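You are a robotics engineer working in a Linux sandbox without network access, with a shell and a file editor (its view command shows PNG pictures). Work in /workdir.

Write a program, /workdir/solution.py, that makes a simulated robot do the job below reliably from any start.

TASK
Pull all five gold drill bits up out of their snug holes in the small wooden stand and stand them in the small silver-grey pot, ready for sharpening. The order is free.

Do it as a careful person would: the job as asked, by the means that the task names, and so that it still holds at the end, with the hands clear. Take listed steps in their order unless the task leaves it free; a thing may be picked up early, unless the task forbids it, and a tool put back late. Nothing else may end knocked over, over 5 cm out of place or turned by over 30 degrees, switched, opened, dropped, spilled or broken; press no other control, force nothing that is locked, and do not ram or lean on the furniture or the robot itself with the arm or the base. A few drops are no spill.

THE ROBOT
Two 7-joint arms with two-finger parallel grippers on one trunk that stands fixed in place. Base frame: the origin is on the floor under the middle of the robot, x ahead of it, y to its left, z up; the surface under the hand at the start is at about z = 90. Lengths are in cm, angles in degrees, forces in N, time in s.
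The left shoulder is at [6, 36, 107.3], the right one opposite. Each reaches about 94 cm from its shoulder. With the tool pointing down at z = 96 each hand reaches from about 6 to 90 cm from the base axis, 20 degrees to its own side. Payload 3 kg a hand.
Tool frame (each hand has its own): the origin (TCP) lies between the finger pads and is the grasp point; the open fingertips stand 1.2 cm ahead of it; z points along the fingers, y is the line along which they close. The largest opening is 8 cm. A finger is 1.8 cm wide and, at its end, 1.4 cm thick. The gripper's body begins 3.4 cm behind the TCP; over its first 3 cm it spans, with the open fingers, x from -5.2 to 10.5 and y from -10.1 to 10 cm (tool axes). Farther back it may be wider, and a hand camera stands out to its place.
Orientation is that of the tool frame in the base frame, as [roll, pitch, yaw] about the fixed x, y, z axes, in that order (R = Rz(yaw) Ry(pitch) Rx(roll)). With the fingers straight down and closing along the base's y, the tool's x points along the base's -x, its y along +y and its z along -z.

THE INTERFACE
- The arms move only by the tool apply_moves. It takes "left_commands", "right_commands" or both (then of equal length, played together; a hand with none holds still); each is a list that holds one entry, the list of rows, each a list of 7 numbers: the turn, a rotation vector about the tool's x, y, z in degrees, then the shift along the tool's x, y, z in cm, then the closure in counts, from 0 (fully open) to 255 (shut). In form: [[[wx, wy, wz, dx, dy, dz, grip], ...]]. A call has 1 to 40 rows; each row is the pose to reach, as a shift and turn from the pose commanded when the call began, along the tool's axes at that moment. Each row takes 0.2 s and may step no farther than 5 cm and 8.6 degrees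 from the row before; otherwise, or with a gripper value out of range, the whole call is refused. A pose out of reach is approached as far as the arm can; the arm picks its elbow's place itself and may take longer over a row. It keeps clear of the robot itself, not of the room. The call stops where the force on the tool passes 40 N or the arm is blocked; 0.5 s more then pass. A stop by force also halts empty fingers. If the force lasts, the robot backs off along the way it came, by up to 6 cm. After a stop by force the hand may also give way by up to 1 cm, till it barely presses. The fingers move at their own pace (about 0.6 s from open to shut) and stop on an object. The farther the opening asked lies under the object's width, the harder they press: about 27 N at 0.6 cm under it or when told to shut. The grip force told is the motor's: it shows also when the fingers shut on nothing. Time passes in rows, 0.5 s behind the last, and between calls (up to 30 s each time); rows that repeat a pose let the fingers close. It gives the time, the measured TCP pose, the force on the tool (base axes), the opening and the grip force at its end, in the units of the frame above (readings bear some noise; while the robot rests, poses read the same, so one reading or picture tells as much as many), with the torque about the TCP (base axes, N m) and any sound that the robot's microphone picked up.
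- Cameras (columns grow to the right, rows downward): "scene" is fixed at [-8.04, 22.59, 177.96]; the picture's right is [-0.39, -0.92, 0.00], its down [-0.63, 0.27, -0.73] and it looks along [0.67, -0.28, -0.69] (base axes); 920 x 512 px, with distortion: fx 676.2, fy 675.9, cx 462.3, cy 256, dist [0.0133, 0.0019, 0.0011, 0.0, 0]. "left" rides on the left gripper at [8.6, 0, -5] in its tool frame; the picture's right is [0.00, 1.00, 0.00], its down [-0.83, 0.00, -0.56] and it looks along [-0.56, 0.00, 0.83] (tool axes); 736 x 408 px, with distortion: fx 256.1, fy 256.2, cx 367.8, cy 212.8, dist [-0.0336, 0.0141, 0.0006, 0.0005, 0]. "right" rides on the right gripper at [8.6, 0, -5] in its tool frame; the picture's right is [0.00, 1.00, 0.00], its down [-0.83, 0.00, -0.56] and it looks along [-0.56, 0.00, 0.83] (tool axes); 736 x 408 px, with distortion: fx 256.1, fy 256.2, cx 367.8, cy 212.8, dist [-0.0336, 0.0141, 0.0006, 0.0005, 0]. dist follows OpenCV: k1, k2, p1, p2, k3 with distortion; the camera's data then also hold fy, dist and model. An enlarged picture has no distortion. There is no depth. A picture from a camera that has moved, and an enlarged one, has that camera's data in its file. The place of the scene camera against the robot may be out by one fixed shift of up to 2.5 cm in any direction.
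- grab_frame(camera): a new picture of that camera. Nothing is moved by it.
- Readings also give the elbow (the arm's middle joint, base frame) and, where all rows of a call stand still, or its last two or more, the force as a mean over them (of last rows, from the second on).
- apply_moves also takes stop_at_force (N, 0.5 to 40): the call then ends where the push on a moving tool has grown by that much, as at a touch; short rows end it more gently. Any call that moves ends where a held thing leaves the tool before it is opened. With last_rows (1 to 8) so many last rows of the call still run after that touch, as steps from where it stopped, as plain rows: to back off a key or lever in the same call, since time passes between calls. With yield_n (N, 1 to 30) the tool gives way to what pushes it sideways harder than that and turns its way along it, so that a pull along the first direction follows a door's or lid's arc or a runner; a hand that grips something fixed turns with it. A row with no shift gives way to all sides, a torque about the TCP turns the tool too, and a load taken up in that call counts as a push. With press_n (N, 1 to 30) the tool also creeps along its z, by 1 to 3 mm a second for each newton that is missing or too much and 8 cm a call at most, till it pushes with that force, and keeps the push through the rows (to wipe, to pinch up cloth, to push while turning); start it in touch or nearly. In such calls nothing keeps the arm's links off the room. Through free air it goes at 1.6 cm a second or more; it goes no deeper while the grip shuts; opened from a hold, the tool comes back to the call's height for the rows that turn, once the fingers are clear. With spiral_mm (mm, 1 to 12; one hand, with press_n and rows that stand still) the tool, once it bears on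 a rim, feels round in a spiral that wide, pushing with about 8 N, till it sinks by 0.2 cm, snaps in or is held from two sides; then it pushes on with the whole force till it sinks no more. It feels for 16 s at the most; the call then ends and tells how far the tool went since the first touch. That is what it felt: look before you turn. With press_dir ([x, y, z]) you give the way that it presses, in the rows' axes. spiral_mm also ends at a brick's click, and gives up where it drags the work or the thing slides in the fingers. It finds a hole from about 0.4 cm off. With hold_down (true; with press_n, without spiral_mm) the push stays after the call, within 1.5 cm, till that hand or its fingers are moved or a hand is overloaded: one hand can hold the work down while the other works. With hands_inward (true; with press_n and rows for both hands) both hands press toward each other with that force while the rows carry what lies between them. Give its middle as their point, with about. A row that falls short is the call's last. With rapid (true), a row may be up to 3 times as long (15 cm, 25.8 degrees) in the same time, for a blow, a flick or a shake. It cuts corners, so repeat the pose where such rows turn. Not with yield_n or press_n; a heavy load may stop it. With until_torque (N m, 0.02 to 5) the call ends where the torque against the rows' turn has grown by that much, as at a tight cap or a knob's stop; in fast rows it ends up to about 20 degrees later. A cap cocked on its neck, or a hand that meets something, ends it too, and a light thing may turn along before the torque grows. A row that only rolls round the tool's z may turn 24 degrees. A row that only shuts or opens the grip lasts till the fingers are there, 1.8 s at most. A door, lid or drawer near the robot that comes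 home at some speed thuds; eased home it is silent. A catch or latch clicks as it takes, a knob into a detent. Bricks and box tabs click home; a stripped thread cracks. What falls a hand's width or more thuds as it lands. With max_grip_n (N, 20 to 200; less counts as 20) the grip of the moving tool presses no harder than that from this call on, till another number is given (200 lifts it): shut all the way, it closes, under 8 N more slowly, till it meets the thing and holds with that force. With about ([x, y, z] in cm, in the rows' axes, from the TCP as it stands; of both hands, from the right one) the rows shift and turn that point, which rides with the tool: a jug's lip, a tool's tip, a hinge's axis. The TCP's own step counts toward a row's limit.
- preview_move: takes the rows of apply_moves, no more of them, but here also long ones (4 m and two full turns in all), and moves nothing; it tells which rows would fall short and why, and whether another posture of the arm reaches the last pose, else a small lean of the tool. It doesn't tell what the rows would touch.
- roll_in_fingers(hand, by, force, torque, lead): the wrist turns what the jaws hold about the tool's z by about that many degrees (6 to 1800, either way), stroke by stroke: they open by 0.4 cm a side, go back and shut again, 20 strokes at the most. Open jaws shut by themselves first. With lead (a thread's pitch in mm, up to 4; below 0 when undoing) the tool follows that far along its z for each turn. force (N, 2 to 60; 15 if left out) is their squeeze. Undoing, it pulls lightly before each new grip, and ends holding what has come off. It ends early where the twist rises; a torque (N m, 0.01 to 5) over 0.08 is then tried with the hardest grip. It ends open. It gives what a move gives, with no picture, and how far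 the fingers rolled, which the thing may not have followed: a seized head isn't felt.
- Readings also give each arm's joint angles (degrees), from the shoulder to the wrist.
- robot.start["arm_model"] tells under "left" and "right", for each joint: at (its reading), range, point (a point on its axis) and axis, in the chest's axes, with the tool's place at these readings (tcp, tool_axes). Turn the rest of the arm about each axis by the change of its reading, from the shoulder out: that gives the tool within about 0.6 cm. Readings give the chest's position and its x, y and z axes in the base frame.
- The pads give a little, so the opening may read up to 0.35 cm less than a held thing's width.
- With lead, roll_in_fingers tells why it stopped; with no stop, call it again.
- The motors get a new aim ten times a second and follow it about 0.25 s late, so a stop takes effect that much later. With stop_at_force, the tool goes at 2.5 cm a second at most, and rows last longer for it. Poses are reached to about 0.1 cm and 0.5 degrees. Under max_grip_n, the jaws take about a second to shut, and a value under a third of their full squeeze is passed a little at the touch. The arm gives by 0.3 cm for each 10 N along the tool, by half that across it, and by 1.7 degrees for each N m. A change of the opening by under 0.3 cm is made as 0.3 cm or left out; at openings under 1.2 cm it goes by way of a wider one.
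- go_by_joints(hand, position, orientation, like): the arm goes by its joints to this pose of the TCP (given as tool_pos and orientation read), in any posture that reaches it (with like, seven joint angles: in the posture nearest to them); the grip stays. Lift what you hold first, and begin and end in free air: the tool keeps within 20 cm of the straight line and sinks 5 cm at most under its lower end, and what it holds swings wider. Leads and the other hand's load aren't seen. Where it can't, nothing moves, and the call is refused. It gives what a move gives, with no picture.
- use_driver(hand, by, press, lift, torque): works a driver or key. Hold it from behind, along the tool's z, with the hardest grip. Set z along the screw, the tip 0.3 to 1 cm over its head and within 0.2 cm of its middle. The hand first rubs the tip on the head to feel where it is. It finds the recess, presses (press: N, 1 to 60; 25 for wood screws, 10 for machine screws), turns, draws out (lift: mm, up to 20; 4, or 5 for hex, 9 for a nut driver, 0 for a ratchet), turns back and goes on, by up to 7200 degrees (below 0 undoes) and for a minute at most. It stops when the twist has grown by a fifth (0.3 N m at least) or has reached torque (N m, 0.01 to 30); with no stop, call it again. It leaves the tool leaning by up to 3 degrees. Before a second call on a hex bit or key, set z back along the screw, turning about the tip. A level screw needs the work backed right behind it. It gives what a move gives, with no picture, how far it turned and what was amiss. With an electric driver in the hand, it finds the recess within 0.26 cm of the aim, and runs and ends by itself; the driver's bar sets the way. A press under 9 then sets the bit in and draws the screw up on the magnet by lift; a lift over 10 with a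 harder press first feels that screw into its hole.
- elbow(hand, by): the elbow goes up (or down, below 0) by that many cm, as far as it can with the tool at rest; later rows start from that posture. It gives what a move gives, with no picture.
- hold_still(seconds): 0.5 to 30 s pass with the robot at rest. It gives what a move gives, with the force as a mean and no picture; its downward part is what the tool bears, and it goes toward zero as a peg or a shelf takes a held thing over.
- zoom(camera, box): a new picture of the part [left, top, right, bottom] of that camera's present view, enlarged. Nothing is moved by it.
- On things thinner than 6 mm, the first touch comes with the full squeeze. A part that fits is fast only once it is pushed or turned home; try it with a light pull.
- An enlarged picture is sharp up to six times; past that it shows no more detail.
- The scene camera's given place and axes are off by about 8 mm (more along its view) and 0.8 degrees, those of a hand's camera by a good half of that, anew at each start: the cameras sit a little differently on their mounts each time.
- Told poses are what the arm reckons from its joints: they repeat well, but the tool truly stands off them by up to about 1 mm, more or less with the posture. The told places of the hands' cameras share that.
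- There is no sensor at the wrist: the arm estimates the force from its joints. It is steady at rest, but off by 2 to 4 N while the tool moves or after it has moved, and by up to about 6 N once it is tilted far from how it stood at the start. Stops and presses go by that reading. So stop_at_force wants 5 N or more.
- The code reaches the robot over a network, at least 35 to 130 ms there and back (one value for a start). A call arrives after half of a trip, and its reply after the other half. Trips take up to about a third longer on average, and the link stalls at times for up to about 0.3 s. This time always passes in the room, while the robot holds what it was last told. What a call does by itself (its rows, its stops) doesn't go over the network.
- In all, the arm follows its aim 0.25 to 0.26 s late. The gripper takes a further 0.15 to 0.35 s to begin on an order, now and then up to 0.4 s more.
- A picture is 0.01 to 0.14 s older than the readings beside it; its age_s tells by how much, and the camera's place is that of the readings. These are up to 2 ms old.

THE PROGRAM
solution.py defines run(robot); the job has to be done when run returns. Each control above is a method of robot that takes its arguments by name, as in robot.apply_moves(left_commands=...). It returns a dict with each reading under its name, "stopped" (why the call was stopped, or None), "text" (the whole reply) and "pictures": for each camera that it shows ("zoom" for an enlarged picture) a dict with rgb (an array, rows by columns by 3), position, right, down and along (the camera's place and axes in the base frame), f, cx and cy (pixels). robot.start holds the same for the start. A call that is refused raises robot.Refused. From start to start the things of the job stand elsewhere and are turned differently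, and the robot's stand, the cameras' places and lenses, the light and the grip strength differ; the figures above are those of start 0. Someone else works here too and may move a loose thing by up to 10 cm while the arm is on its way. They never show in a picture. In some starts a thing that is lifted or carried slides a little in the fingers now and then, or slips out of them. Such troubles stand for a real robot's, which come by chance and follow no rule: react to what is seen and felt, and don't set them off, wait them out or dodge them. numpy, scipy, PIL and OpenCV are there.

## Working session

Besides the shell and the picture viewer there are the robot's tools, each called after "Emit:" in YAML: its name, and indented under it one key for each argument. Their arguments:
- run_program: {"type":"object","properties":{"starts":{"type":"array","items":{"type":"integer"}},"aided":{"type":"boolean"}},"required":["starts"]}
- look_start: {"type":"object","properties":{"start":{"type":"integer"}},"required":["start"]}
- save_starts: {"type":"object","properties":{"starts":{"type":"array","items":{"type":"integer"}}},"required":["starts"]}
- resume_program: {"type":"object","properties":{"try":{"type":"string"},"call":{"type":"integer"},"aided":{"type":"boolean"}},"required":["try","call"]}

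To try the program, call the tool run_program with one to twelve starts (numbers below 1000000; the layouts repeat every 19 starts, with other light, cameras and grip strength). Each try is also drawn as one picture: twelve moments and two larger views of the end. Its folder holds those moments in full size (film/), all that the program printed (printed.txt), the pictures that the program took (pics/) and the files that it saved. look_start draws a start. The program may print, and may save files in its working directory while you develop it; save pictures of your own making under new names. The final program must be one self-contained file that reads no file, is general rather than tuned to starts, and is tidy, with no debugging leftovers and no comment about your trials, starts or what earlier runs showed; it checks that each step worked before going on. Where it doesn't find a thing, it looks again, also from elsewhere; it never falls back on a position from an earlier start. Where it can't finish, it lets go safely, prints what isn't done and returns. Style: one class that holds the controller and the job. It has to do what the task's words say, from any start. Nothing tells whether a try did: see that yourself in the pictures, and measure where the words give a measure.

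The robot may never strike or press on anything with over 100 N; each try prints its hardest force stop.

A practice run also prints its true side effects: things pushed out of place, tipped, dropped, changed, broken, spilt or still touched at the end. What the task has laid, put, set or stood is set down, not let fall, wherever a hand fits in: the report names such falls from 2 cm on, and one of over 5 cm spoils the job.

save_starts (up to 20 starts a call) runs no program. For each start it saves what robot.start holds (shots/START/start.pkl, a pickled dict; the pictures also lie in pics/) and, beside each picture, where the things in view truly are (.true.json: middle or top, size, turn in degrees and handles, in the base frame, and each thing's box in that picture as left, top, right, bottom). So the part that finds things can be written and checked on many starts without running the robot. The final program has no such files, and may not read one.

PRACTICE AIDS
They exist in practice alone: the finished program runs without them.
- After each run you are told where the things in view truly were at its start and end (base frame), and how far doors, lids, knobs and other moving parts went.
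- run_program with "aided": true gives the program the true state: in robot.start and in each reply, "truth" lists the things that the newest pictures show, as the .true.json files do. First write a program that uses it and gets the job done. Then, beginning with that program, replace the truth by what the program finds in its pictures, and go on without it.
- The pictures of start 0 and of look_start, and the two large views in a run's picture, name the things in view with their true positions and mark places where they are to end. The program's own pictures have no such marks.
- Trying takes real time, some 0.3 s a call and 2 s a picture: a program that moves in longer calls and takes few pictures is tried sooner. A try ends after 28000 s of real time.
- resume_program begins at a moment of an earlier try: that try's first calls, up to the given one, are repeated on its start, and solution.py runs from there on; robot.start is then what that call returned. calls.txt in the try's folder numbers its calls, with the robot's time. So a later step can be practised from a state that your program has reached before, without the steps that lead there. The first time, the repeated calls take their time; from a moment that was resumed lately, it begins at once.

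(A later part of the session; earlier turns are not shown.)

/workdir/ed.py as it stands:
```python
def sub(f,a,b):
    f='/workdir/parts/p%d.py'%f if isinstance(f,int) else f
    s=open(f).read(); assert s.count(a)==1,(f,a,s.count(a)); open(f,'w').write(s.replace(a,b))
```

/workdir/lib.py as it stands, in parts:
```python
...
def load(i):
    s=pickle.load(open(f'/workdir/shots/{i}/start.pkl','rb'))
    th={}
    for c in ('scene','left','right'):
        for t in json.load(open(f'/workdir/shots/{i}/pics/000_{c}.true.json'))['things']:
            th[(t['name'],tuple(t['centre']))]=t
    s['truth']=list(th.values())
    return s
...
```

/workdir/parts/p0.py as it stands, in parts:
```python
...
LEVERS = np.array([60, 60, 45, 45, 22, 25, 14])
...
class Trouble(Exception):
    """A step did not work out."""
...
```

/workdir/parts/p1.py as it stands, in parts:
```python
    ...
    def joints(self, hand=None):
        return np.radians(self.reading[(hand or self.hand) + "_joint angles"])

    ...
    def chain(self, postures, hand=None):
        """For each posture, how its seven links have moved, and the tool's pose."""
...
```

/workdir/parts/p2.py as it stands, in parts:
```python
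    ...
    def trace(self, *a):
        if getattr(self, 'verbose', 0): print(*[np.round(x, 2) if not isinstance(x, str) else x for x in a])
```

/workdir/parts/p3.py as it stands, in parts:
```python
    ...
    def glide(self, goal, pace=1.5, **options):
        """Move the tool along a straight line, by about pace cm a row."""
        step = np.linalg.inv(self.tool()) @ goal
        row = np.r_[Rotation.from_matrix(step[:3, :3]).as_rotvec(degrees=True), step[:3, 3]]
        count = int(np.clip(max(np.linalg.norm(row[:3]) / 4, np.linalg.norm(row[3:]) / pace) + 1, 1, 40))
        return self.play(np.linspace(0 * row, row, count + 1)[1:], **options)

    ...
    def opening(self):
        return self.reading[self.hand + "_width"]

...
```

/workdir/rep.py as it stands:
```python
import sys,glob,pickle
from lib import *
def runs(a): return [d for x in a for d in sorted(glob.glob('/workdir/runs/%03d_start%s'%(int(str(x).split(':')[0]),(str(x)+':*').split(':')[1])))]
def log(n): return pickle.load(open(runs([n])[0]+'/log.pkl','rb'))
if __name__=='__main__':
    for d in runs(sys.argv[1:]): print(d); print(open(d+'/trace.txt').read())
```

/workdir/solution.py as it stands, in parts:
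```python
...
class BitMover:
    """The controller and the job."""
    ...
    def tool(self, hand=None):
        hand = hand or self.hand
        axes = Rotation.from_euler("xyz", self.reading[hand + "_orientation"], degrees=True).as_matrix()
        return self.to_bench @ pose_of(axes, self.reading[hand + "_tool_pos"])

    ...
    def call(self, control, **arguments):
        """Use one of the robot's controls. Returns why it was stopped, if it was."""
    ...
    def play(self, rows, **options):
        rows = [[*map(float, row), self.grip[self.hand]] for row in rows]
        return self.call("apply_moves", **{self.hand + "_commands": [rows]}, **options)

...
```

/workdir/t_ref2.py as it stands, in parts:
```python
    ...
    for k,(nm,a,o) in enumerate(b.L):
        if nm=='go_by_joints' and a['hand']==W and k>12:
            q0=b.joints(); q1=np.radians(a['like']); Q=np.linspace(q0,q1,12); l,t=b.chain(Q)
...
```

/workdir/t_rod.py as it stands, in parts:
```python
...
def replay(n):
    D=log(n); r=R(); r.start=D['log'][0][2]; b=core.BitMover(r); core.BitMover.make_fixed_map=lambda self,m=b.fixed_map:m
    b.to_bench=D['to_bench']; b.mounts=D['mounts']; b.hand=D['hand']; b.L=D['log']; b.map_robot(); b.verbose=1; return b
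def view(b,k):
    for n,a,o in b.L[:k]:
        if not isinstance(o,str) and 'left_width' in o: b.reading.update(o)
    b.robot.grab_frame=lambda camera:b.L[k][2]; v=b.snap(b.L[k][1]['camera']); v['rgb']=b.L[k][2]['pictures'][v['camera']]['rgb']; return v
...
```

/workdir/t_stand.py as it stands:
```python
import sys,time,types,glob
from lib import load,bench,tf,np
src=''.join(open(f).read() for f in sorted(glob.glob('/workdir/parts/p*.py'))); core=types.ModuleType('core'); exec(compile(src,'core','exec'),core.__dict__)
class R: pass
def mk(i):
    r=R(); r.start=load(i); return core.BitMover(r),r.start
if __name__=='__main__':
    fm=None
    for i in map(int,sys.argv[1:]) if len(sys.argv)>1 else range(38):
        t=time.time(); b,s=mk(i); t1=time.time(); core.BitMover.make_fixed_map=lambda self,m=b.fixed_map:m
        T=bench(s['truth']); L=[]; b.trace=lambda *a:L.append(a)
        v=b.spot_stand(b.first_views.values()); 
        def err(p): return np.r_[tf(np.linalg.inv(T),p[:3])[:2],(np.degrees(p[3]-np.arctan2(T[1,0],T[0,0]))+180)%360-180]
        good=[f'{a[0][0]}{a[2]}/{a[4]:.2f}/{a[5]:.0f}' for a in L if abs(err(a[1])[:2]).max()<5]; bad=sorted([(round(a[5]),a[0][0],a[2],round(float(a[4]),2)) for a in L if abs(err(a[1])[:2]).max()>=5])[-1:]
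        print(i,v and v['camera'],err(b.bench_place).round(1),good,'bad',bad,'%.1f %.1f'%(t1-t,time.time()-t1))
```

```bash
cd /workdir; cat > t_ref3.py <<'E'
from t_rod import *
for n in sys.argv[1:]:
    b=replay(n); W=b.hand
    for k,(nm,a,o) in enumerate(b.L):
        if nm=='go_by_joints' and a['hand']==W and k>12:
            q0=b.joints(); q1=np.radians(a['like']); l,t=b.chain(np.array([q0,q1]))
            print(k,'REF' if isinstance(o,str) else 'ok ','w%.1f'%b.opening(),np.degrees(q0).round().astype(int),np.degrees(q1).round().astype(int),t[0,:3,3].round(),t[1,:3,3].round(),t[0,:3,2].round(1),t[1,:3,2].round(1), '' if isinstance(o,str) else (np.array(o[W+'_joint angles'])-a['like']).round().astype(int))
        if not isinstance(o,str) and 'left_width' in o: b.reading.update(o)
E
python t_ref3.py 17:14 | sed 's/  */ /g' | head -60; python t_ref3.py 17:13 | sed 's/  */ /g'| awk '$1>90 && $1<108'
```

```text
14 ok w3.0 [22 34 -7 65 16 82 86] [36 26 1 64 2 91 84] [ -1. 6. 111.] [-15. 22. 119.] [-0.1 0.2 -1. ] [-0. 0. -1.] [ 2 0 -2 0 1 0 0]
16 ok w3.0 [38 26 -2 64 3 91 84] [34 17 8 83 -3 87 28] [-15. 22. 120.] [-21. 20. 115.] [-0. 0. -1.] [-0.1 -0.1 -1. ] [ 1 0 -1 0 0 0 -1]
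19 ok w1.9 [35 17 6 84 -3 87 27] [ 27 33 -13 69 41 87 -73] [-21. 20. 115.] [ -6. 13. 111.] [-0.1 -0.1 -1. ] [-0.3 0.5 -0.8] [-2 0 3 0 -2 0 1]
20 ok w1.9 [ 25 33 -10 69 39 87 -72] [ 22 39 -18 68 56 86 -108] [ -6. 13. 111.] [ 0. 6. 108.] [-0.3 0.5 -0.8] [-0.2 0.7 -0.7] [ 0 0 0 -1 0 0 0]
24 ok w0.5 [ 20 38 -16 68 54 86 -107] [ 30 36 -19 62 41 110 -136] [ -0. 6. 108.] [-12. 12. 112.] [-0.2 0.7 -0.7] [-0.5 0.4 -0.8] [0 0 1 0 0 0 0]
25 ok w0.5 [ 30 36 -18 62 40 110 -135] [ 40 39 -16 59 30 124 -152] [-12. 12. 112.] [-23. 17. 111.] [-0.5 0.4 -0.8] [-0.7 -0. -0.7] [-3 0 5 0 -2 -1 2]
27 ok w0.5 [ 37 38 -11 59 27 124 -150] [ 41 39 -14 57 28 125 -151] [-23. 17. 111.] [-24. 19. 111.] [-0.7 -0. -0.7] [-0.7 -0.1 -0.7] [-2 0 4 0 -2 -1 1]
28 ok w0.5 [ 38 38 -10 58 26 124 -150] [ 40 39 -16 59 30 124 -152] [-24. 19. 111.] [-23. 17. 111.] [-0.7 -0.1 -0.7] [-0.7 -0. -0.7] [-4 -1 6 1 -2 -1 1]
34 ok w1.3 [ 38 38 -12 59 28 124 -150] [ 43 29 -9 60 12 115 -178] [-23. 17. 111.] [-23. 20. 117.] [-0.7 -0. -0.7] [-0.4 -0.1 -0.9] [-1 0 1 1 0 0 0]
36 ok w1.3 [ 43 29 -8 61 12 114 -178] [ 50 24 -16 69 7 112 -124] [-23. 20. 117.] [-24. 17. 117.] [-0.4 -0.1 -0.9] [-0.3 -0.2 -0.9] [-1 0 1 0 0 0 0]
39 ok w2.0 [ 50 24 -15 69 6 112 -124] [ 43 40 -39 66 24 81 -75] [-24. 17. 117.] [ -0. 3. 108.] [-0.3 -0.2 -0.9] [ 0. 0. -1.] [-2 -1 3 0 -2 -1 1]
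43 ok w0.7 [ 40 38 -33 66 20 81 -73] [ 54 39 -50 67 33 97 4] [ -0. 3. 109.] [ -8. 8. 112.] [-0. 0. -1.] [-0.2 0. -1. ] [-3 -2 5 0 -3 -1 1]
44 ok w0.7 [ 52 37 -45 67 30 96 5] [ 74 46 -72 69 50 111 95] [ -8. 8. 112.] [-17. 17. 113.] [-0.2 0. -1. ] [-0.3 0.1 -0.9] [-1 -2 4 0 -3 -2 1]
46 ok w0.7 [ 73 43 -68 70 47 109 96] [ 74 46 -72 69 50 111 95] [-17. 17. 113.] [-17. 17. 113.] [-0.3 0.1 -0.9] [-0.3 0.1 -0.9] [-1 -2 4 0 -3 -2 1]
52 ok w1.4 [ 72 43 -67 70 46 109 96] [ 77 40 -67 73 42 102 66] [-17. 17. 113.] [-17. 18. 113.] [-0.3 0.1 -0.9] [-0.2 0. -1. ] [-1 -2 3 1 -2 -1 1]
54 ok w1.4 [ 76 38 -64 73 39 101 66] [ 79 35 -60 74 28 94 -14] [-17. 18. 113.] [-18. 20. 115.] [-0.2 0. -1. ] [-0.1 -0.1 -1. ] [-2 -1 3 0 -2 0 1]
57 ok w2.1 [ 78 33 -57 74 26 94 -13] [ 56 40 -31 61 -3 99 -33] [-18. 20. 115.] [-12. 15. 109.] [-0.1 -0.1 -1. ] [-0. -0.5 -0.9] [-2 -1 3 0 -2 0 0]
58 ok w2.1 [ 55 40 -28 62 -5 99 -32] [ 35 47 -5 49 -33 104 -52] [-12. 15. 109.] [ -4. 7. 108.] [-0. -0.5 -0.9] [ 0. -0.7 -0.7] [0 0 0 1 0 0 0]
59 ok w2.1 [ 35 47 -5 50 -32 103 -52] [ 21 53 18 41 -54 110 -65] [ -4. 7. 108.] [ -0. -0. 109.] [ 0. -0.7 -0.8] [ 0. -0.7 -0.7] [0 0 1 1 0 0 0]
63 REF w0.8 [ 21 53 17 41 -54 110 -65] [ 22 47 10 35 -13 120 -18] [ 0. 0. 109.] [ -8. 7. 114.] [ 0. -0.7 -0.7] [-0.3 -0.2 -0.9] 
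65 REF w0.8 [ 26 61 12 24 -53 115 -71] [ 32 51 -9 29 23 133 17] [ -0. 1. 110.] [-18. 16. 115.] [ 0. -0.7 -0.7] [-0.6 -0.1 -0.8] 
67 REF w0.8 [ 27 61 10 24 -52 115 -71] [ 27 54 6 26 -15 125 -17] [ -0. 1. 110.] [ -9. 9. 111.] [ 0. -0.7 -0.7] [-0.3 -0.3 -0.9] 
69 REF w0.8 [ 27 61 10 24 -52 115 -71] [ 29 46 18 38 -8 125 -6] [ -0. 1. 111.] [-18. 18. 114.] [ 0. -0.7 -0.7] [-0.4 -0.2 -0.9] 
71 REF w0.8 [ 27 60 10 25 -51 114 -71] [ 28 46 13 36 -5 120 -6] [ -0. 2. 111.] [-15. 17. 115.] [ 0. -0.7 -0.7] [-0.3 -0.2 -0.9] 
73 REF w0.8 [ 29 61 5 23 -47 114 -72] [ 25 52 1 31 3 128 7] [ -0. 2. 111.] [-12. 9. 110.] [ 0. -0.7 -0.7] [-0.5 -0.2 -0.8] 
75 REF w0.8 [ 29 59 4 27 -46 113 -71] [ 41 43 -16 41 13 126 -3] [ -0. 2. 111.] [-18. 16. 115.] [ 0. -0.7 -0.7] [-0.4 -0.2 -0.9] 
77 REF w0.8 [ 29 59 3 26 -45 114 -71] [ 22 52 16 29 -16 127 -8] [ -1. 2. 111.] [-11. 8. 113.] [ 0. -0.7 -0.7] [-0.4 -0.3 -0.9] 
79 REF w0.8 [ 30 59 2 27 -44 113 -71] [ 45 44 -31 46 36 131 14] [ -1. 2. 111.] [-21. 17. 114.] [ 0. -0.7 -0.7] [-0.6 -0.1 -0.8] 
81 ok w0.8 [ 30 59 0 26 -43 113 -71] [ 28 55 0 30 -43 111 -74] [ -1. 2. 111.] [ -0. -0. 113.] [ 0. -0.7 -0.7] [ 0. -0.7 -0.7] [ 0 0 -1 0 1 0 0]
88 ok w2.2 [ 28 52 0 43 -41 105 -68] [ 27 52 -2 40 -39 109 -67] [ 0. 0. 109.] [ -0. -3. 110.] [ 0. -0.7 -0.7] [-0.1 -0.7 -0.7] [ 0 -1 1 1 -1 0 0]
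92 REF w0.9 [ 26 52 -2 40 -39 109 -67] [ 34 42 -8 40 14 133 2] [ -0. -3. 110.] [-20. 14. 117.] [-0.1 -0.7 -0.7] [-0.6 -0.2 -0.8] 
94 REF w0.9 [ 29 59 -6 27 -37 114 -71] [ 27 53 3 26 -18 121 -40] [ -0. -2. 111.] [ -7. 6. 113.] [-0.1 -0.7 -0.7] [-0.2 -0.4 -0.9] 
96 REF w0.9 [ 30 58 -10 28 -33 113 -71] [ 31 51 -14 23 6 127 -14] [ -0. -2. 111.] [-10. 8. 117.] [-0. -0.7 -0.7] [-0.3 -0.2 -0.9] 
98 REF w0.9 [ 30 58 -12 28 -32 113 -71] [ 31 48 -5 34 -10 119 -35] [ -0. -2. 112.] [ -9. 8. 114.] [-0. -0.7 -0.7] [-0.2 -0.4 -0.9] 
100 REF w0.9 [ 32 58 -16 27 -29 113 -72] [ 35 48 -12 32 -5 121 -33] [ -0. -1. 112.] [ -9. 9. 115.] [-0. -0.7 -0.7] [-0.2 -0.4 -0.9] 
102 REF w0.9 [ 34 58 -23 30 -23 112 -72] [ 40 47 -19 36 7 126 -20] [ -1. -1. 112.] [-14. 12. 114.] [-0. -0.7 -0.7] [-0.4 -0.3 -0.9] 
104 REF w0.9 [ 36 59 -31 29 -17 111 -74] [ 35 52 -32 29 18 125 -23] [ -1. -1. 112.] [ -9. 6. 114.] [-0. -0.7 -0.7] [-0.3 -0.2 -0.9] 
106 REF w0.9 [ 36 60 -32 27 -15 112 -75] [ 46 47 -37 41 35 134 5] [ -1. -1. 112.] [-19. 15. 115.] [-0. -0.7 -0.7] [-0.6 -0.1 -0.8] 
108 REF w0.9 [ 36 60 -32 27 -15 112 -75] [ 43 51 -28 34 3 116 -39] [ -1. -1. 112.] [ -9. 11. 113.] [-0. -0.7 -0.7] [-0.1 -0.4 -0.9] 
110 ok w0.9 [ 37 60 -32 27 -15 113 -75] [ 36 57 -33 30 -17 110 -79] [ -1. -1. 113.] [ 0. -3. 114.] [-0. -0.7 -0.7] [-0. -0.7 -0.7] [0 0 0 0 0 0 0]
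117 ok w2.3 [ 39 51 -30 48 -20 100 -73] [ 37 47 -26 53 -24 99 -72] [ 0. -3. 109.] [ -0. -6. 111.] [-0. -0.7 -0.7] [-0. -0.7 -0.7] [-1 0 1 0 -1 0 0]
121 REF w1.0 [ 36 47 -24 52 -25 100 -72] [ 37 43 -25 40 16 121 3] [ 0. -6. 111.] [-11. 9. 117.] [-0. -0.7 -0.7] [-0.3 -0.2 -0.9] 
123 REF w1.0 [ 35 48 -25 45 -25 104 -74] [ 35 49 -16 35 22 128 6] [ 0. -6. 114.] [-16. 15. 112.] [-0. -0.7 -0.7] [-0.5 -0.1 -0.8] 
125 REF w1.0 [ 32 55 -25 29 -24 112 -79] [ 35 50 -16 33 24 131 0] [ 0. -6. 117.] [-17. 15. 113.] [-0. -0.7 -0.7] [-0.6 -0.1 -0.8] 
127 REF w1.0 [ 31 58 -27 23 -23 115 -81] [ 30 51 -23 25 20 136 -8] [ -0. -6. 117.] [-13. 6. 117.] [-0. -0.7 -0.7] [-0.5 -0.1 -0.9] 
129 REF w1.0 [ 31 57 -27 24 -23 114 -81] [ 32 51 -20 25 49 142 30] [ -0. -6. 118.] [-21. 16. 120.] [-0. -0.7 -0.7] [-0.7 0.1 -0.7] 
131 REF w1.0 [ 33 55 -29 28 -21 113 -80] [ 29 50 -22 28 5 123 -20] [ -0. -6. 118.] [ -6. 1. 116.] [-0. -0.7 -0.7] [-0.3 -0.3 -0.9] 
133 REF w1.0 [ 33 56 -29 27 -21 113 -80] [ 39 48 -29 35 23 127 -20] [ -0. -6. 118.] [-14. 12. 114.] [-0. -0.7 -0.7] [-0.4 -0.2 -0.9] 
135 REF w1.0 [ 33 56 -30 27 -21 113 -80] [ 35 46 -25 37 24 127 -1] [ -0. -6. 118.] [-13. 10. 116.] [-0. -0.7 -0.7] [-0.5 -0.1 -0.9] 
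137 REF w1.0 [ 33 56 -30 27 -21 113 -81] [ 43 48 -33 33 18 130 -16] [ -0. -6. 118.] [-15. 12. 116.] [-0. -0.7 -0.7] [-0.4 -0.3 -0.9] 
139 ok w1.0 [ 33 56 -30 26 -20 114 -81] [ 35 54 -31 34 -19 110 -77] [ -0. -5. 118.] [ -0. -6. 115.] [-0. -0.7 -0.7] [-0.1 -0.7 -0.7] [0 0 0 0 0 0 0]
94 ok w0.9 [ 99 -47 -108 92 -3 49 -68] [ 89 -50 -94 94 -19 70 -92] [ -0. -3. 110.] [ -7. 0. 113.] [ 0. -0.7 -0.7] [-0.2 -0.5 -0.8] [ 0 -1 0 0 -1 0 0]
95 ok w0.9 [ 89 -51 -93 94 -20 70 -92] [ 92 -57 -61 116 -39 123 -167] [ -7. 0. 113.] [-36. 3. 116.] [-0.2 -0.5 -0.8] [-0.2 0.4 -0.9] [-1 2 0 0 1 -1 -1]
97 ok w0.9 [ 91 -56 -61 116 -38 122 -168] [ 92 -20 -79 92 -27 129 -122] [-36. 3. 116.] [-31. 2. 125.] [-0.2 0.4 -0.9] [-0.2 0.6 -0.8] [-1 1 0 0 0 0 -1]
98 ok w0.9 [ 91 -19 -79 92 -27 128 -123] [ 88 -12 -85 104 -36 117 -58] [-31. 2. 125.] [-26. 7. 118.] [-0.2 0.6 -0.8] [-0.1 0.7 -0.7] [-2 2 1 0 2 -1 -2]
99 REF w0.9 [ 86 -10 -84 104 -35 116 -60] [ 90 18 -92 112 -23 119 -24] [-26. 7. 118.] [-34. 7. 116.] [-0.1 0.7 -0.7] [-0.2 0.9 -0.4] 
101 ok w0.9 [105 -15 -99 96 -39 122 -58] [ 95 -29 -83 104 -40 111 -99] [-24. 5. 120.] [-25. 1. 115.] [-0.1 0.7 -0.7] [-0.1 0.5 -0.9] [0 1 0 0 1 0 0]
102 ok w0.9 [ 95 -28 -84 104 -39 111 -99] [ 90 -44 -68 110 -26 114 -158] [-25. 1. 115.] [-36. -1. 117.] [-0.1 0.5 -0.9] [-0.3 0.3 -0.9] [-1 1 0 0 1 -1 -1]
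104 ok w0.9 [ 90 -43 -68 110 -25 113 -158] [ 91 -44 -67 112 -25 119 -164] [-36. -1. 117.] [-38. 0. 117.] [-0.3 0.3 -0.9] [-0.3 0.4 -0.8] [0 0 0 0 0 0 0]
105 ok w0.9 [ 91 -44 -67 112 -25 119 -163] [ 93 -41 -65 118 -43 132 -185] [-38. 0. 117.] [-37. 5. 116.] [-0.3 0.4 -0.8] [ 0. 0.8 -0.7] [ 2 -2 0 0 -1 1 1]
```

```bash
cd /workdir; cat > t_ref4.py <<'E'
import glob,pickle,numpy as np
A=[];Rf=[]
for d in sorted(glob.glob('runs/0*_start*/log.pkl')):
    try: L=pickle.load(open(d,'rb'))['log']
    except Exception: continue
    for nm,a,o in L:
        if nm=='go_by_joints' and 'like' in a:
            (Rf if isinstance(o,str) else A).append((a['hand']=='left',*a['like']))
A=np.array(A);Rf=np.array(Rf); print(len(A),len(Rf))
from PIL import Image,ImageDraw
im=Image.new('RGB',(1100,700),'white'); d=ImageDraw.Draw(im)
def P(q): return (q[7]+220)*3,700-(q[6]-20)*4.5
for q7 in range(-210,130,30): d.line([P([0]*6+[20,q7]),P([0]*6+[175,q7])],'#ddd'); d.text(P([0]*6+[25,q7]),str(q7),'black')
for q6 in range(30,175,10): d.line([P([0]*6+[q6,-220]),P([0]*6+[q6,130])],'#ddd'); d.text(P([0]*6+[q6,-220]),str(q6),'black')
for S,c in((A,('green','blue')),(Rf,('red','orange'))):
    for q in S: x,y=P(q); d.ellipse([x-2,y-2,x+2,y+2],c[int(q[0])])
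im.save('/tmp/a.png')
E
python t_ref4.py
```

```text
1271 44
```

View /tmp/a.png

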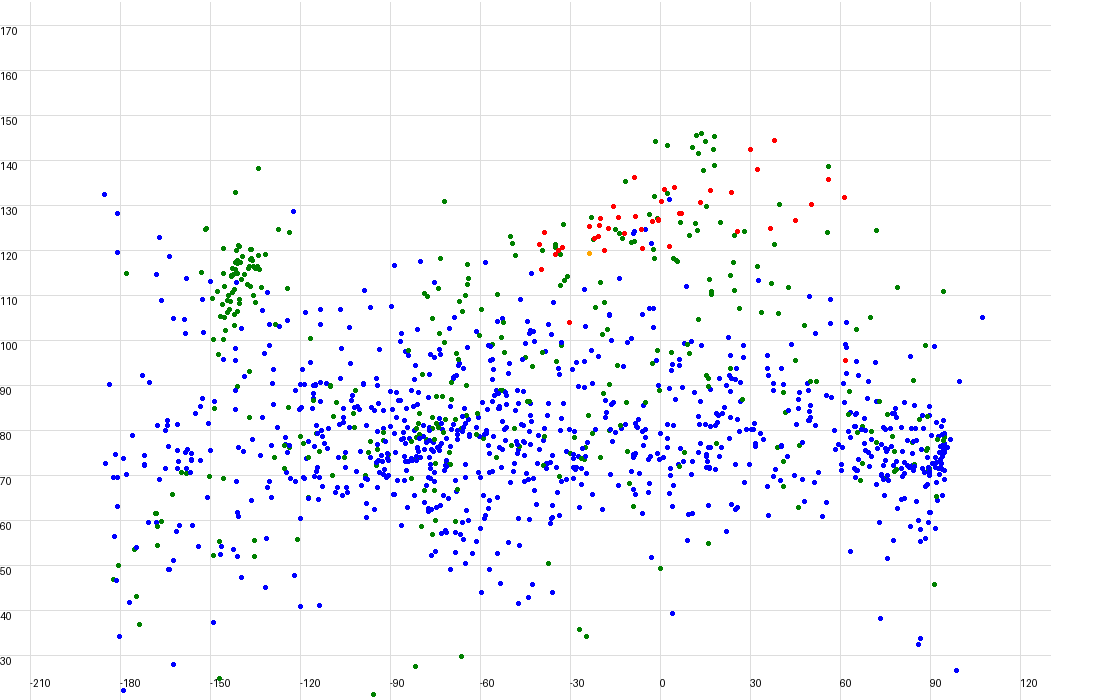

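```bash
cd /workdir; cat > t_ref5.py <<'E'
import glob,pickle,numpy as np
for d in sorted(glob.glob('runs/0*_start*/log.pkl')):
    try: L=pickle.load(open(d,'rb'))['log']
    except Exception: continue
    r=dict(L[0][2])
    for k,(nm,a,o) in enumerate(L):
        if nm=='go_by_joints' and 'like' in a:
            q=a['like']; h=a['hand']
            if q[5]>117 and -45<q[6]<65 and not (isinstance(o,str) and '017_start14' in d) or isinstance(o,str) and '017_start14' not in d:
                print(d[5:16],k,'REF' if isinstance(o,str) else 'ok',h[0],'w%.2f'%r[h+'_width'],np.round(r[h+'_joint angles']).astype(int),np.round(q).astype(int),np.round(r[h+'_tool_pos']).astype(int),np.round(a['position']).astype(int))
        if not isinstance(o,str) and 'left_width' in o: r.update(o)
E
python t_ref5.py | sed 's/  */ /g'
```

```text
010_start12 20 ok r w0.56 [-50 23 -30 82 -8 114 -31] [-50 20 -30 90 14 118 5] [ 15 -88 113] [ 22 -82 110]
013_start12 20 ok r w0.48 [-48 24 -35 82 -4 113 -32] [-52 19 -27 90 14 117 6] [ 15 -88 112] [ 22 -82 110]
013_start12 38 ok r w0.56 [-85 37 17 76 -69 100 -61] [-81 25 10 69 -2 124 -14] [ 7 -105 108] [ 21 -88 116]
013_start12 39 ok r w0.56 [-81 25 9 68 -2 124 -13] [-83 29 7 75 13 139 18] [ 21 -88 116] [ 21 -81 113]
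013_start12 42 ok r w0.56 [-80 29 4 75 14 139 17] [-80 20 2 79 15 124 13] [ 21 -81 113] [ 21 -84 116]
013_start12 54 ok r w0.56 [-68 -2 -5 111 8 79 -39] [-55 20 -34 80 15 127 -23] [ 24 -85 113] [ 16 -84 117]
013_start12 55 ok r w0.56 [-56 20 -34 80 15 127 -23] [-47 36 -42 74 22 144 -2] [ 16 -84 117] [ 22 -81 113]
013_start12 58 ok r w0.56 [-47 35 -42 74 22 144 -1] [-41 16 -40 85 15 132 -2] [ 21 -81 113] [ 21 -78 119]
013_start12 59 ok r w0.56 [-41 17 -40 84 15 132 -2] [-36 -3 -38 95 7 120 -2] [ 21 -78 119] [ 20 -76 123]
013_start12 66 ok r w0.56 [-32 -5 -40 111 -3 73 -70] [-54 21 -33 81 20 125 -15] [ 22 -88 115] [ 19 -84 116]
013_start12 67 ok r w0.56 [-54 20 -33 82 20 124 -15] [-53 34 -33 73 20 143 2] [ 19 -84 116] [ 22 -81 113]
013_start12 70 ok r w0.56 [-54 33 -33 73 20 143 3] [-57 31 -31 65 18 126 -32] [ 22 -81 113] [ 21 -90 115]
013_start18 77 ok l w0.86 [-10 39 11 65 39 81 80] [-15 31 18 64 -7 131 3] [ 80 26 110] [ 59 39 115]
013_start18 108 ok l w0.99 [-5 39 14 60 16 80 93] [-20 31 12 57 -4 124 -9] [ 80 23 111] [ 63 48 118]
013_start18 109 ok l w0.99 [-20 31 12 57 -4 124 -9] [-19 30 14 60 -4 124 -8] [ 63 48 118] [ 62 45 117]
016_start12 21 ok r w0.48 [-47 24 -36 84 -1 108 -18] [-46 20 -35 91 15 118 4] [ 15 -90 111] [ 21 -82 111]
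016_start12 23 ok r w0.48 [-45 20 -37 91 15 118 4] [-46 20 -35 91 15 118 4] [ 21 -82 111] [ 21 -82 111]
016_start12 38 ok r w0.52 [-60 40 -27 69 -26 90 -69] [-58 25 -23 69 -4 119 -33] [ 7 -105 108] [ 17 -90 118]
016_start12 39 ok r w0.52 [-57 25 -24 69 -4 119 -34] [-53 18 -25 85 15 123 10] [ 17 -90 118] [ 23 -81 115]
016_start12 41 ok r w0.52 [-52 18 -27 85 15 123 9] [-53 18 -25 85 15 123 10] [ 23 -81 115] [ 23 -81 115]
016_start12 56 ok r w0.68 [-67 35 -13 79 -55 89 -66] [-54 31 -7 70 -29 120 -39] [ 4 -105 109] [ 25 -90 114]
016_start12 58 ok r w0.68 [-53 31 -9 70 -29 120 -39] [-62 24 -11 69 -9 135 -11] [ 25 -90 114] [ 19 -84 120]
016_start12 59 ok r w0.68 [-61 24 -12 68 -9 135 -12] [-71 28 -9 74 15 143 11] [ 19 -84 120] [ 20 -81 115]
016_start12 65 ok r w1.48 [-68 28 -12 74 15 143 10] [-66 27 -13 69 6 117 25] [ 20 -81 115] [ 22 -91 114]
016_start12 92 ok r w0.84 [-66 36 -4 62 -41 106 -60] [-69 39 6 65 -21 122 -22] [ 16 -102 115] [ 23 -91 106]
016_start12 94 ok r w0.84 [-68 38 5 65 -21 122 -22] [-68 24 -9 62 17 142 18] [ 23 -91 106] [ 25 -81 124]
016_start12 95 ok r w0.84 [-67 24 -9 62 17 142 18] [-69 29 -11 70 22 145 18] [ 25 -81 124] [ 23 -81 117]
016_start12 100 ok r w0.84 [-69 29 -11 70 22 145 18] [-68 27 -13 65 12 138 14] [ 23 -81 117] [ 20 -85 119]
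016_start12 101 ok r w0.84 [-69 27 -12 64 11 138 14] [-69 31 -13 76 12 126 7] [ 20 -84 119] [ 19 -86 108]
016_start12 107 ok r w0.84 [-74 29 -28 88 49 116 32] [-76 28 -26 79 28 123 25] [ 15 -91 107] [ 9 -89 111]
016_start12 108 ok r w0.84 [-76 28 -26 78 28 124 25] [-70 22 -10 70 14 141 13] [ 9 -89 111] [ 20 -81 121]
016_start12 109 ok r w0.84 [-70 22 -10 70 14 142 13] [-71 27 -9 72 15 145 12] [ 20 -81 121] [ 20 -80 117]
016_start12 114 ok r w0.84 [-70 27 -10 72 15 146 12] [-70 25 -11 71 14 144 15] [ 20 -80 117] [ 19 -81 119]
016_start12 115 ok r w0.84 [-70 25 -12 71 14 144 15] [-79 33 -17 75 36 124 28] [ 19 -81 120] [ 17 -90 109]
016_start12 117 ok r w0.84 [-78 33 -18 75 37 125 28] [-72 33 -18 72 29 126 20] [ 17 -90 109] [ 20 -89 110]
016_start12 118 ok r w0.84 [-73 32 -16 72 28 126 20] [-59 34 -15 70 5 127 -1] [ 20 -89 110] [ 25 -86 109]
016_start12 120 ok r w0.84 [-59 34 -15 70 5 127 -1] [-60 33 -12 68 3 128 -3] [ 25 -86 109] [ 25 -86 110]
016_start12 122 ok r w0.84 [-59 33 -14 68 3 128 -4] [-58 25 -15 62 7 132 2] [ 25 -86 110] [ 27 -84 121]
016_start12 123 ok r w0.84 [-58 26 -16 62 7 133 2] [-65 28 -16 71 20 146 14] [ 26 -84 121] [ 22 -80 117]
016_start14 39 ok r w1.98 [ 17 18 -5 92 33 105 70] [ 20 44 10 59 -41 121 -35] [ 55 -13 110] [ 67 -21 107]
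016_start14 44 REF r w0.67 [ 18 56 31 40 -66 111 -65] [ 12 52 27 35 -24 124 -39] [ 75 -13 108] [ 67 -13 110]
016_start14 49 ok r w0.67 [ 27 51 -4 44 -86 116 -64] [ 21 47 3 50 -24 122 -9] [ 76 -27 125] [ 67 -21 106]
016_start14 50 REF r w0.67 [ 20 47 4 50 -24 122 -9] [ 14 42 8 57 39 126 45] [ 67 -21 106] [ 56 -3 113]
016_start14 52 ok r w0.67 [ 22 44 4 52 -24 124 -8] [ 19 45 0 51 -26 122 -8] [ 65 -19 108] [ 68 -25 109]
016_start14 53 REF r w0.67 [ 19 45 1 51 -26 122 -8] [ 17 51 11 35 24 138 33] [ 68 -25 109] [ 57 -5 114]
016_start14 55 ok r w0.67 [ 19 38 2 59 -26 121 -7] [ 17 37 2 51 -24 118 -2] [ 65 -25 111] [ 68 -25 116]
016_start14 56 REF r w0.66 [ 18 37 1 51 -24 118 -2] [ 16 55 21 17 10 144 38] [ 68 -25 116] [ 58 -8 119]
016_start14 58 ok r w0.66 [ 17 32 0 56 -24 118 -3] [ 13 38 17 48 17 121 38] [ 67 -26 118] [ 59 -5 119]
016_start14 59 ok r w0.66 [ 13 38 16 48 17 121 38] [ 10 49 27 49 23 130 40] [ 60 -5 119] [ 55 -2 112]
016_start14 61 ok r w0.66 [ 11 48 25 49 23 130 39] [ 10 49 27 49 23 130 40] [ 55 -2 112] [ 55 -2 112]
016_start14 79 ok r w2.06 [23 46 -9 40 25 99 89] [ 13 35 15 76 -30 130 16] [ 73 -6 114] [ 57 -24 107]
016_start14 84 REF r w0.77 [ 19 54 24 39 -59 112 -64] [ 15 56 22 26 -22 127 -1] [ 75 -16 109] [ 68 -14 110]
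016_start14 86 REF r w0.77 [ 24 61 21 26 -60 116 -69] [ 16 59 28 25 -29 123 -22] [ 75 -15 110] [ 69 -11 107]
016_start14 88 REF r w0.77 [ 24 60 19 27 -58 115 -69] [ 11 55 22 32 -23 104 -30] [ 75 -15 110] [ 77 -15 108]
016_start14 90 REF r w0.77 [ 25 60 18 26 -57 116 -69] [ 17 56 21 29 -29 120 -34] [ 75 -15 111] [ 71 -14 109]
016_start14 92 REF r w0.77 [ 25 59 16 28 -55 115 -69] [ 16 54 17 33 -24 124 -12] [ 75 -15 111] [ 69 -16 108]
016_start14 95 REF r w0.77 [ 13 51 20 32 -49 97 -69] [ 13 50 22 40 18 133 24] [ 82 -22 118] [ 57 -4 114]
016_start14 97 REF r w0.77 [ 10 41 21 46 -47 95 -66] [ 10 48 29 47 20 130 51] [ 79 -22 120] [ 54 -1 114]
016_start14 130 REF r w0.86 [ 21 50 6 39 -31 111 -55] [ 10 44 25 40 11 124 26] [ 73 -18 110] [ 61 -6 118]
016_start14 132 REF r w0.86 [ 24 57 3 25 -30 116 -58] [ 13 56 26 34 24 136 56] [ 74 -17 111] [ 56 -2 114]
016_start14 134 REF r w0.86 [ 24 56 0 27 -28 116 -58] [ 13 48 14 39 26 125 37] [ 73 -17 111] [ 61 -3 115]
016_start14 136 ok r w0.86 [ 24 56 0 27 -28 116 -58] [ 21 55 4 27 -18 121 -35] [ 73 -17 111] [ 70 -16 110]
016_start14 137 ok r w0.86 [ 22 56 2 26 -16 122 -35] [ 17 54 17 24 -4 126 12] [ 70 -16 110] [ 66 -9 114]
016_start14 138 REF r w0.86 [ 18 51 11 29 0 124 11] [ 12 57 34 33 22 132 61] [ 66 -9 114] [ 56 1 114]
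016_start14 140 ok r w0.86 [ 18 51 12 29 0 123 11] [ 8 47 33 50 21 124 56] [ 66 -9 114] [ 55 1 114]
016_start14 142 ok r w0.86 [ 8 47 34 50 21 124 56] [ 8 47 33 50 21 124 56] [ 55 1 114] [ 55 1 114]
016_start14 156 ok r w1.56 [ 11 50 26 50 20 111 43] [ 11 52 30 40 -1 123 -13] [ 60 3 109] [ 62 -5 109]
016_start14 166 REF r w0.89 [ 14 14 8 96 -40 72 -39] [14 36 10 68 43 95 62] [ 70 -23 113] [ 63 2 112]
016_start14 172 ok r w0.89 [ 12 32 9 74 23 113 37] [ 16 47 13 47 43 139 56] [ 57 -9 108] [ 52 -1 117]
017_start13 99 REF l w0.89 [ 86 -10 -84 104 -35 116 -60] [ 90 18 -92 112 -23 119 -24] [ 48 50 118] [ 42 44 116]
017_start13 129 ok l w1.00 [ 89 -38 -56 116 -37 112 -46] [ 86 -50 -51 125 -47 125 -5] [ 46 32 118] [ 41 39 117]
017_start13 131 ok l w1.00 [ 82 -46 -50 126 -45 121 -8] [ 86 -46 -49 125 -46 121 -3] [ 41 39 117] [ 41 36 118]
017_start13 132 ok l w1.00 [ 81 -43 -46 126 -44 118 -6] [ 86 -50 -51 125 -47 125 -5] [ 41 36 118] [ 41 39 117]
```

```bash
cd /workdir; sed -n 55,70p runs/017_start14/calls.txt | cut -c1-160; cat parts/p*.py > solution.py; cat >> solution.py <<'E'

def run(robot):
    import pickle
    D=pickle.load(open('/workdir/runs/017_start14/log.pkl','rb')); st=robot.start
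    class P: start=D['log'][0][2]
    b=BitMover(P()); b.robot=robot; b.to_bench=D['to_bench']; b.hand=D['hand']; b.reading.update(st); b.grip['right']=255
    q0=b.joints(); q1=np.radians(D['log'][63][1]['like']); print(np.degrees(q0).round(),b.opening())
    def go(q,name,like=True):
        pose=np.linalg.inv(b.to_bench)@b.chain(q)[1][0]
        try:
            b.call('go_by_joints',hand='right',position=pose[:3,3].tolist(),orientation=Rotation.from_matrix(pose[:3,:3]).as_euler('xyz',degrees=True).tolist(),**(dict(like=np.degrees(q).tolist()) if like else {}))
            print(name,'ok',np.degrees(b.joints()-q).round(),b.reading['time']); return True
        except Trouble as t: print(name,'REF'); return False
    for f in (1,.8,.6,.4,.2):
        if go(q0+f*(q1-q0),'frac %.1f'%f): go(q0,'back'); break
    for j,d in ((6,45),(6,-30),(4,40),(5,15),(1,-6)):
        q=q0.copy(); q[j]+=np.radians(d)
        if go(q,'joint %d %d'%(j,d)): go(q0,'back')
    path=b.chain(np.linspace(b.joints(),q1,13)[1:])[1]; step=np.linalg.inv(b.tool())@path
    rows=np.c_[Rotation.from_matrix(step[:,:3,:3]).as_rotvec(degrees=True),step[:,:3,3]]
    print(robot.preview_move(right_commands=[[[*map(float,r),255] for r in rows]])['text'])
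    print(b.play(rows),np.degrees(b.joints()-q1).round())
    go(q1,'stay'); go(q0,'return'); go(q1,'no like',False)
E
```

```text
55 123.5 s grab_frame
56 134.9 s apply_moves
57 136.6 s go_by_joints
58 138.2 s go_by_joints
59 139.8 s go_by_joints
60 143.4 s apply_moves
61 145.0 s apply_moves
62 147.7 s apply_moves
63 150.0 s apply_moves
64 152.4 s apply_moves
65 154.4 s apply_moves
66 156.5 s apply_moves
67 158.7 s apply_moves
68 160.7 s apply_moves
69 162.9 s apply_moves
70 165.0 s apply_moves
```

Emit:
resume_program:
  try: "017_start14"
  call: 62
  aided: true

```text
start 14: the program ran to its end; ended at 171 s after 18 calls; force stops 0; side effects: bit is still touched; picture: runs/018_start14/film.png
truly, at the start (base frame, cm): drill bit middle [75.0, -22.0, 97.5], turned -90.0 degrees; brush pot middle [50.8, 1.6, 94.3], turned -51.0 degrees; drill bit middle [75.0, -19.0, 97.1], turned -90.0 degrees; drill bit middle [75.0, -16.0, 96.7], turned -90.0 degrees; drill bit middle [75.0, -13.0, 96.3], turned -90.0 degrees; drill bit middle [75.0, -10.0, 95.9], turned -90.0 degrees; chuck guard middle [42.4, -44.9, 127.3], turned to 0.0 degrees (shut 0.0, open 100.0); drill press chuck middle [45.0, -45.0, 125.9], turned to 0.0 degrees (shut 0.0, open 360.0); sisal buffing wheel middle [45.0, -6.0, 106.0], turned to 0.0 degrees (shut 0.0, open 360.0); cotton buffing wheel middle [45.0, 36.0, 106.0], turned to 0.0 degrees (shut 0.0, open 360.0); plain steel plate middle [30.0, -17.0, 90.5], turned -93.0 degrees; buffing machine switch middle [36.4, 15.0, 95.2], turned to -0.0 degrees (shut 0.0, open 50.0); door knob middle [28.0, -5.0, 92.4], turned -90.0 degrees; compound box middle [70.0, 17.0, 92.0], turned -82.0 degrees
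truly, at the end (base frame, cm): drill bit middle [75.0, -22.0, 97.5], turned -90.0 degrees; brush pot middle [50.8, 1.6, 94.3], turned -51.0 degrees; drill bit middle [75.0, -19.0, 97.1], turned -90.0 degrees; drill bit middle [68.0, -7.7, 109.5], turned -138.0 degrees; drill bit middle [51.7, 0.7, 95.7], turned 120.0 degrees; drill bit middle [50.4, 0.6, 95.2], turned -10.0 degrees; sisal buffing wheel middle [45.0, -6.0, 106.0], turned to 0.0 degrees (shut 0.0, open 360.0); cotton buffing wheel middle [45.0, 36.0, 106.0], turned to 0.0 degrees (shut 0.0, open 360.0); wire wheel middle [45.0, 58.0, 106.0], turned to 0.0 degrees (shut 0.0, open 360.0); compound box middle [70.0, 17.0, 92.0], turned -82.0 degrees; shop rag middle [73.0, 45.0, 90.3], its own corners [[65.4, 50.4, 90.1], [65.4, 49.8, 90.3], [65.8, 49.9, 90.4], [66.1, 50.3, 90.6]], 27% lying open; plain steel plate middle [30.0, -17.0, 90.5], turned -93.0 degrees; door knob middle [28.0, -5.0, 92.4], turned -90.0 degrees
truly, parts that move: chuck guard turns from 0 (shut) to 100 (open) degrees: 0 at the start, 0 to 0 on the way, 0 at the end; drill press chuck turns from 0 (shut) to 360 (open) degrees: 0 at the start, 0 to 0 on the way, 0 at the end; sisal buffing wheel turns from 0 (shut) to 360 (open) degrees: 0 at the start, 0 to 0 on the way, 0 at the end; cotton buffing wheel turns from 0 (shut) to 360 (open) degrees: 0 at the start, 0 to 0 on the way, 0 at the end; buffing machine switch turns from 0 (shut) to 50 (open) degrees: -0 at the start, -0 to -0 on the way, -0 at the end; wire wheel turns from 0 (shut) to 360 (open) degrees: 0 at the start, 0 to 0 on the way, 0 at the end
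[ 21.  53.  17.  41. -54. 110. -65.] 0.8
frac 1.0 REF
frac 0.8 ok [ 0.  1.  0. -2. -0.  1. -0.] 151.2
back REF
joint 6 45 ok [-1.  0.  2.  0. -2.  0.  0.] 152.9
back ok [ 1. -0. -2.  0.  2. -1. -0.] 154.8
joint 6 -30 ok [ 0.  0. -1. -1.  0.  0. -0.] 156.4
back ok [ 1. -1. -3.  0.  3. -1. -1.] 157.9
joint 4 40 ok [ 0.  0. -0. -0.  0.  0. -0.] 159.6
back ok [ 1. -1. -4.  1.  3. -1. -0.] 161.4
joint 5 15 ok [ 0.  0.  0. -1. -0.  0.  0.] 162.6
back ok [-1.  0.  2. -0. -1.  0.  0.] 163.8
joint 1 -6 ok [-0.  1.  1. -1. -1.  1. -0.] 164.8
back ok [-0. -1.  0.  1.  0. -0.  1.] 165.8
every row is in reach
None [ -4.   4.  15.  -6. -12.   4.   2.]
stay ok [-0.  0.  1. -0. -1.  0.  0.] 170.3
return REF
no like ok [-1.  0.  2. -0. -1.  0.  0.] 171.3
```

```bash
cd /workdir; cat ed.py; python - <<'E'
from ed import sub
sub(0,'''class Slip(Trouble):''','''class Refusal(Trouble):
    """The robot did not take a call."""


class Slip(Trouble):''')
sub(3,'''raise Trouble(f"{control} was refused''','''raise Refusal(f"{control} was refused''')
sub(3,'''    def travel(self, goal, margin=3.0):''','''    def swing(self, start, end, splits=3):
        """Go from one posture to another; a move that is refused is made in halves, a very short one in a straight line."""
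        goal = self.chain(end)[1][0]
        pose = np.linalg.inv(self.to_bench) @ goal
        try:
            stopped = self.call(
                "go_by_joints", hand=self.hand, position=pose[:3, 3].tolist(), like=np.degrees(end).tolist(),
                orientation=Rotation.from_matrix(pose[:3, :3]).as_euler("xyz", degrees=True).tolist())
        except Refusal:
            self.trace("refused", splits)
            if splits:
                self.swing(start, (start + end) / 2, splits - 1)
                return self.swing((start + end) / 2, end, splits - 1)
            stopped = self.glide(goal, stop_at_force=12)
        if stopped:
            raise Trouble(f"the arm was stopped on its way: {stopped}")

    def travel(self, goal, margin=3.0):''')
sub(3,'''            for posture in np.linspace(start, end, int(abs((end - start) * LEVERS).max() / 40) + 2)[1:]:
                pose = np.linalg.inv(self.to_bench) @ self.chain(posture)[1][0]
                stopped = self.call(
                    "go_by_joints", hand=self.hand, position=pose[:3, 3].tolist(), like=np.degrees(posture).tolist(),
                    orientation=Rotation.from_matrix(pose[:3, :3]).as_euler("xyz", degrees=True).tolist())
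                if stopped:
                    raise Trouble(f"the arm was stopped on its way: {stopped}")
''','''            postures = np.linspace(start, end, int(abs((end - start) * LEVERS).max() / 40) + 2)
            for pair in zip(postures, postures[1:]):
                self.swing(*pair)
''')
E
for s in 14 15 13 8 3; do python sm.py 17:$s | cut -c1-200; done 2>&1 | head -70; python rep.py 17:15 | grep -v -e look -e pot_in -e ' plan ' | cut -c1-170
```

```text
def sub(f,a,b):
    f='/workdir/parts/p%d.py'%f if isinstance(f,int) else f
    s=open(f).read(); assert s.count(a)==1,(f,a,s.count(a)); open(f,'w').write(s.replace(a,b))
017_start14 err [ 0.02 -0.04 -0.  ] 0.09 0:POT[-24.2  17.6]t0 
  22:grip0.49 26:tilt{0.6: 1000} 31:tilt{0.6: 0} 32:open 
  41:grip0.69 45:hold[-0.   0.   4.6]t20 50:open 53:tilt{0.7: 20, 0.6: 23} 
  61:grip0.8 63:REFUSED 65:REFUSED 67:REFUSED 69:REFUSED 71:REFUSED 73:REFUSED 75:REFUSED 77:REFUSED 79:REFUSED 85:open 
  90:grip0.87 92:REFUSED 94:REFUSED 96:REFUSED 98:REFUSED 100:REFUSED 102:REFUSED 104:REFUSED 106:REFUSED 108:REFUSED 114:open 
  119:grip0.96 121:REFUSED 123:REFUSED 125:REFUSED 127:REFUSED 129:REFUSED 131:REFUSED 133:REFUSED 135:REFUSED 137:REFUSED 141:STOP stopped in row 3 (right hand): it sank and bears again, or is held f
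017_start15 err [-0.01  0.02 -0.  ] 0.08 0:POT[-33.5  12.7]t0 
  23:grip0.49 28:tilt{0.6: 1008} 33:open 36:tilt{0.6: 19} 
  43:grip0.7 48:hold[-0.   0.   4.6]t9 59:open 62:tilt{0.7: 21} 
  70:grip0.81 75:hold[ 0.  -0.   5.1]t2 86:open 89:tilt{0.8: 19} 
  97:grip0.9 102:hold[-2.2  0.   5. ]t1 113:open 116:tilt{0.9: 22} 
  124:grip0.99 129:hold[-2.5  0.   5.4]t4 141:open 144:tilt{1.0: 5}
017_start13 err [ 0.07  0.04 -0.  ] -0.14 0:POT[-34.1   7. ]t0 
  24:grip0.48 28:tilt{0.6: 1041} 34:tilt{0.6: 0} 35:open 
  45:grip0.7 51:hold[-2.  -0.   4.2]t14 56:open 59:tilt{0.7: 23} 
  66:grip0.8 70:hold[2.1 0.1 4.6]t16 81:open 85:tilt{0.8: 19} 
  92:grip0.89 96:hold[ 3.8 -0.   3.9]t19 99:REFUSED 115:open 118:tilt{0.9: 14} 
  125:grip1.0 130:hold[-2.5 -0.   5.2]t12 140:touch 142:open 145:tilt{1.0: 20}
017_start8 err [-0.07  0.07 -0.  ] -0.01 0:POT[-27.7  -3.5]t0 
  18:grip0.51 22:tilt{0.6: 1000} 26:tilt{0.6: 0} 27:open 30:tilt{0.6: 24} 
  37:grip0.7 41:hold[ 0.  -0.   4.6]t0 52:open 
  63:grip0.82 68:hold[0.1 0.  5. ]t0 79:open 
  89:grip0.9 93:hold[ 0.  -0.1  5.5]t0 104:open 
  114:grip1.01 119:hold[-0.1  0.   5.8]t0 130:open
017_start3 err [-0.05 -0.03 -0.  ] 0.04 0:POT[-48.2 -12.8]t0 
  24:grip0.61 31:hold[0.1 0.  4.6]t0 36:open 
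  47:grip0.7 53:hold[0.1 0.  4.7]t0 58:open 
  70:grip0.8 76:hold[ 0.1 -0.1  5. ]t0 81:open 
  92:grip0.9 98:hold[0.  0.  5.5]t0 103:open 
  114:grip0.93 120:hold[11.8  1.1 18.5]t0 120:tilt{1.0: 1005} 124:hold[5.3 0.9 4.8]t0 124:tilt{1.0: 6} 125:open 128:tilt{1.0: 21, 0.8: 22, 0.6: 14}
/workdir/runs/017_start15
0 0 spot 88.47
4 8 spot 74.89
6 12 stand [50.16 84.08 -0.    0.79] [ 0.85  0.43 -0.07 -0.   -0.01 -0.01] [90. 92.]
8 15 stand [50.17 84.1  -0.    0.78] [ 0.19  0.13 -0.24 -0.01  0.   -0.  ] [76. 91. 87.]
10 20 stand [50.18 84.14 -0.    0.79] [ 0.14  0.22 -0.22 -0.01  0.01 -0.01] [78. 93. 87. 70.]
10 20 posts [2.   1.82 1.78 1.77 1.73 0.16 0.28]
10 20 idle 41.98
17 28 confirm [-33.53  12.68] [1.03 1.27]
23 47 grip 1.0 0.49 [ 1.8 -1.   1.6] [  0.04   6.04 100.59]
24 50 standing 12.45 [-0.32  0.93 -1.27  0.87 -3.18  5.23]
32 61 down 0.0 3.91 [-1.  -1.2  0.6]
38 71 potted [0.76] [-32.59  12.38]
43 92 grip 1.0 0.7 [ 2.  -2.7  1.3] [  0.02   2.99 101.  ]
44 94 standing 11.59 [-0.68 -1.98 -2.    1.75  3.12  4.36]
52 107 down 0.0 7.45 [ 1.2 -1.1  0.3]
54 108 down 0.0 6.25 [ 2.3 -0.8 -0.1]
56 110 down 0.0 4.98 [ 0.8 -3.1  0.3]
58 111 down 0.0 3.92 [ 1.3 -1.1  0.8]
64 122 potted [0.9  0.81] [-33.55  13.7  -32.49  12.37]
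70 145 grip 1.0 0.81 [ 0.3 -1.4  1.8] [  0.03  -0.04 101.77]
71 148 standing 11.75 [-1.51 -0.23 -2.49  1.98  3.13  3.8 ]
79 159 down 0.0 7.52 [ 0.3 -1.7  1.5]
81 160 down 0.0 6.28 [ 2.8 -2.5 -0.6]
83 162 down 0.0 5.01 [ 0.  -1.9  0.9]
85 163 down 0.0 3.71 [-0.9 -1.3  0.6]
92 175 potted [0.84 0.9  0.8 ] [-33.23  13.34 -33.57  13.65 -32.51  12.32]
97 197 grip 1.0 0.9 [ 1.9 -1.4 -0.3] [  0.02  -2.94 102.59]
98 199 standing 11.76 [-1.91  0.62 -0.77  0.54  3.32  4.39]
106 212 down 0.0 7.7 [ 0.4 -0.4  0. ]
108 213 down 0.0 6.51 [ 1.2 -1.  -0.4]
110 214 down 0.0 5.25 [ 2.5 -1.9  2.2]
112 215 down 0.0 3.94 [ 1.  -2.3 -0.2]
118 227 potted [0.99 0.86 0.96 0.76] [-33.92  14.08 -33.03  12.96 -33.07  13.25 -32.6   12.36]
124 252 grip 1.0 0.99 [ 1.3 -2.8  0.7] [ -0.04  -5.97 103.46]
125 254 standing 10.73 [-1.38  1.67 -0.82 -0.12 -3.11  1.52]
134 270 down 0.0 5.3 [ 1.1 -2.   0.4]
136 271 down 0.0 4.01 [ 0.1 -2.6 -0.8]
138 272 down 0.0 2.67 [-0.4 -1.2  1.3]
140 274 down 0.0 1.53 [ 0.6 -1.2  1.5]
146 284 potted [0.92 0.98 0.92 0.98 0.8 ] [-35.05  13.63 -33.75  14.06 -32.85  12.94 -32.9   13.23 -32.42  12.34]
```

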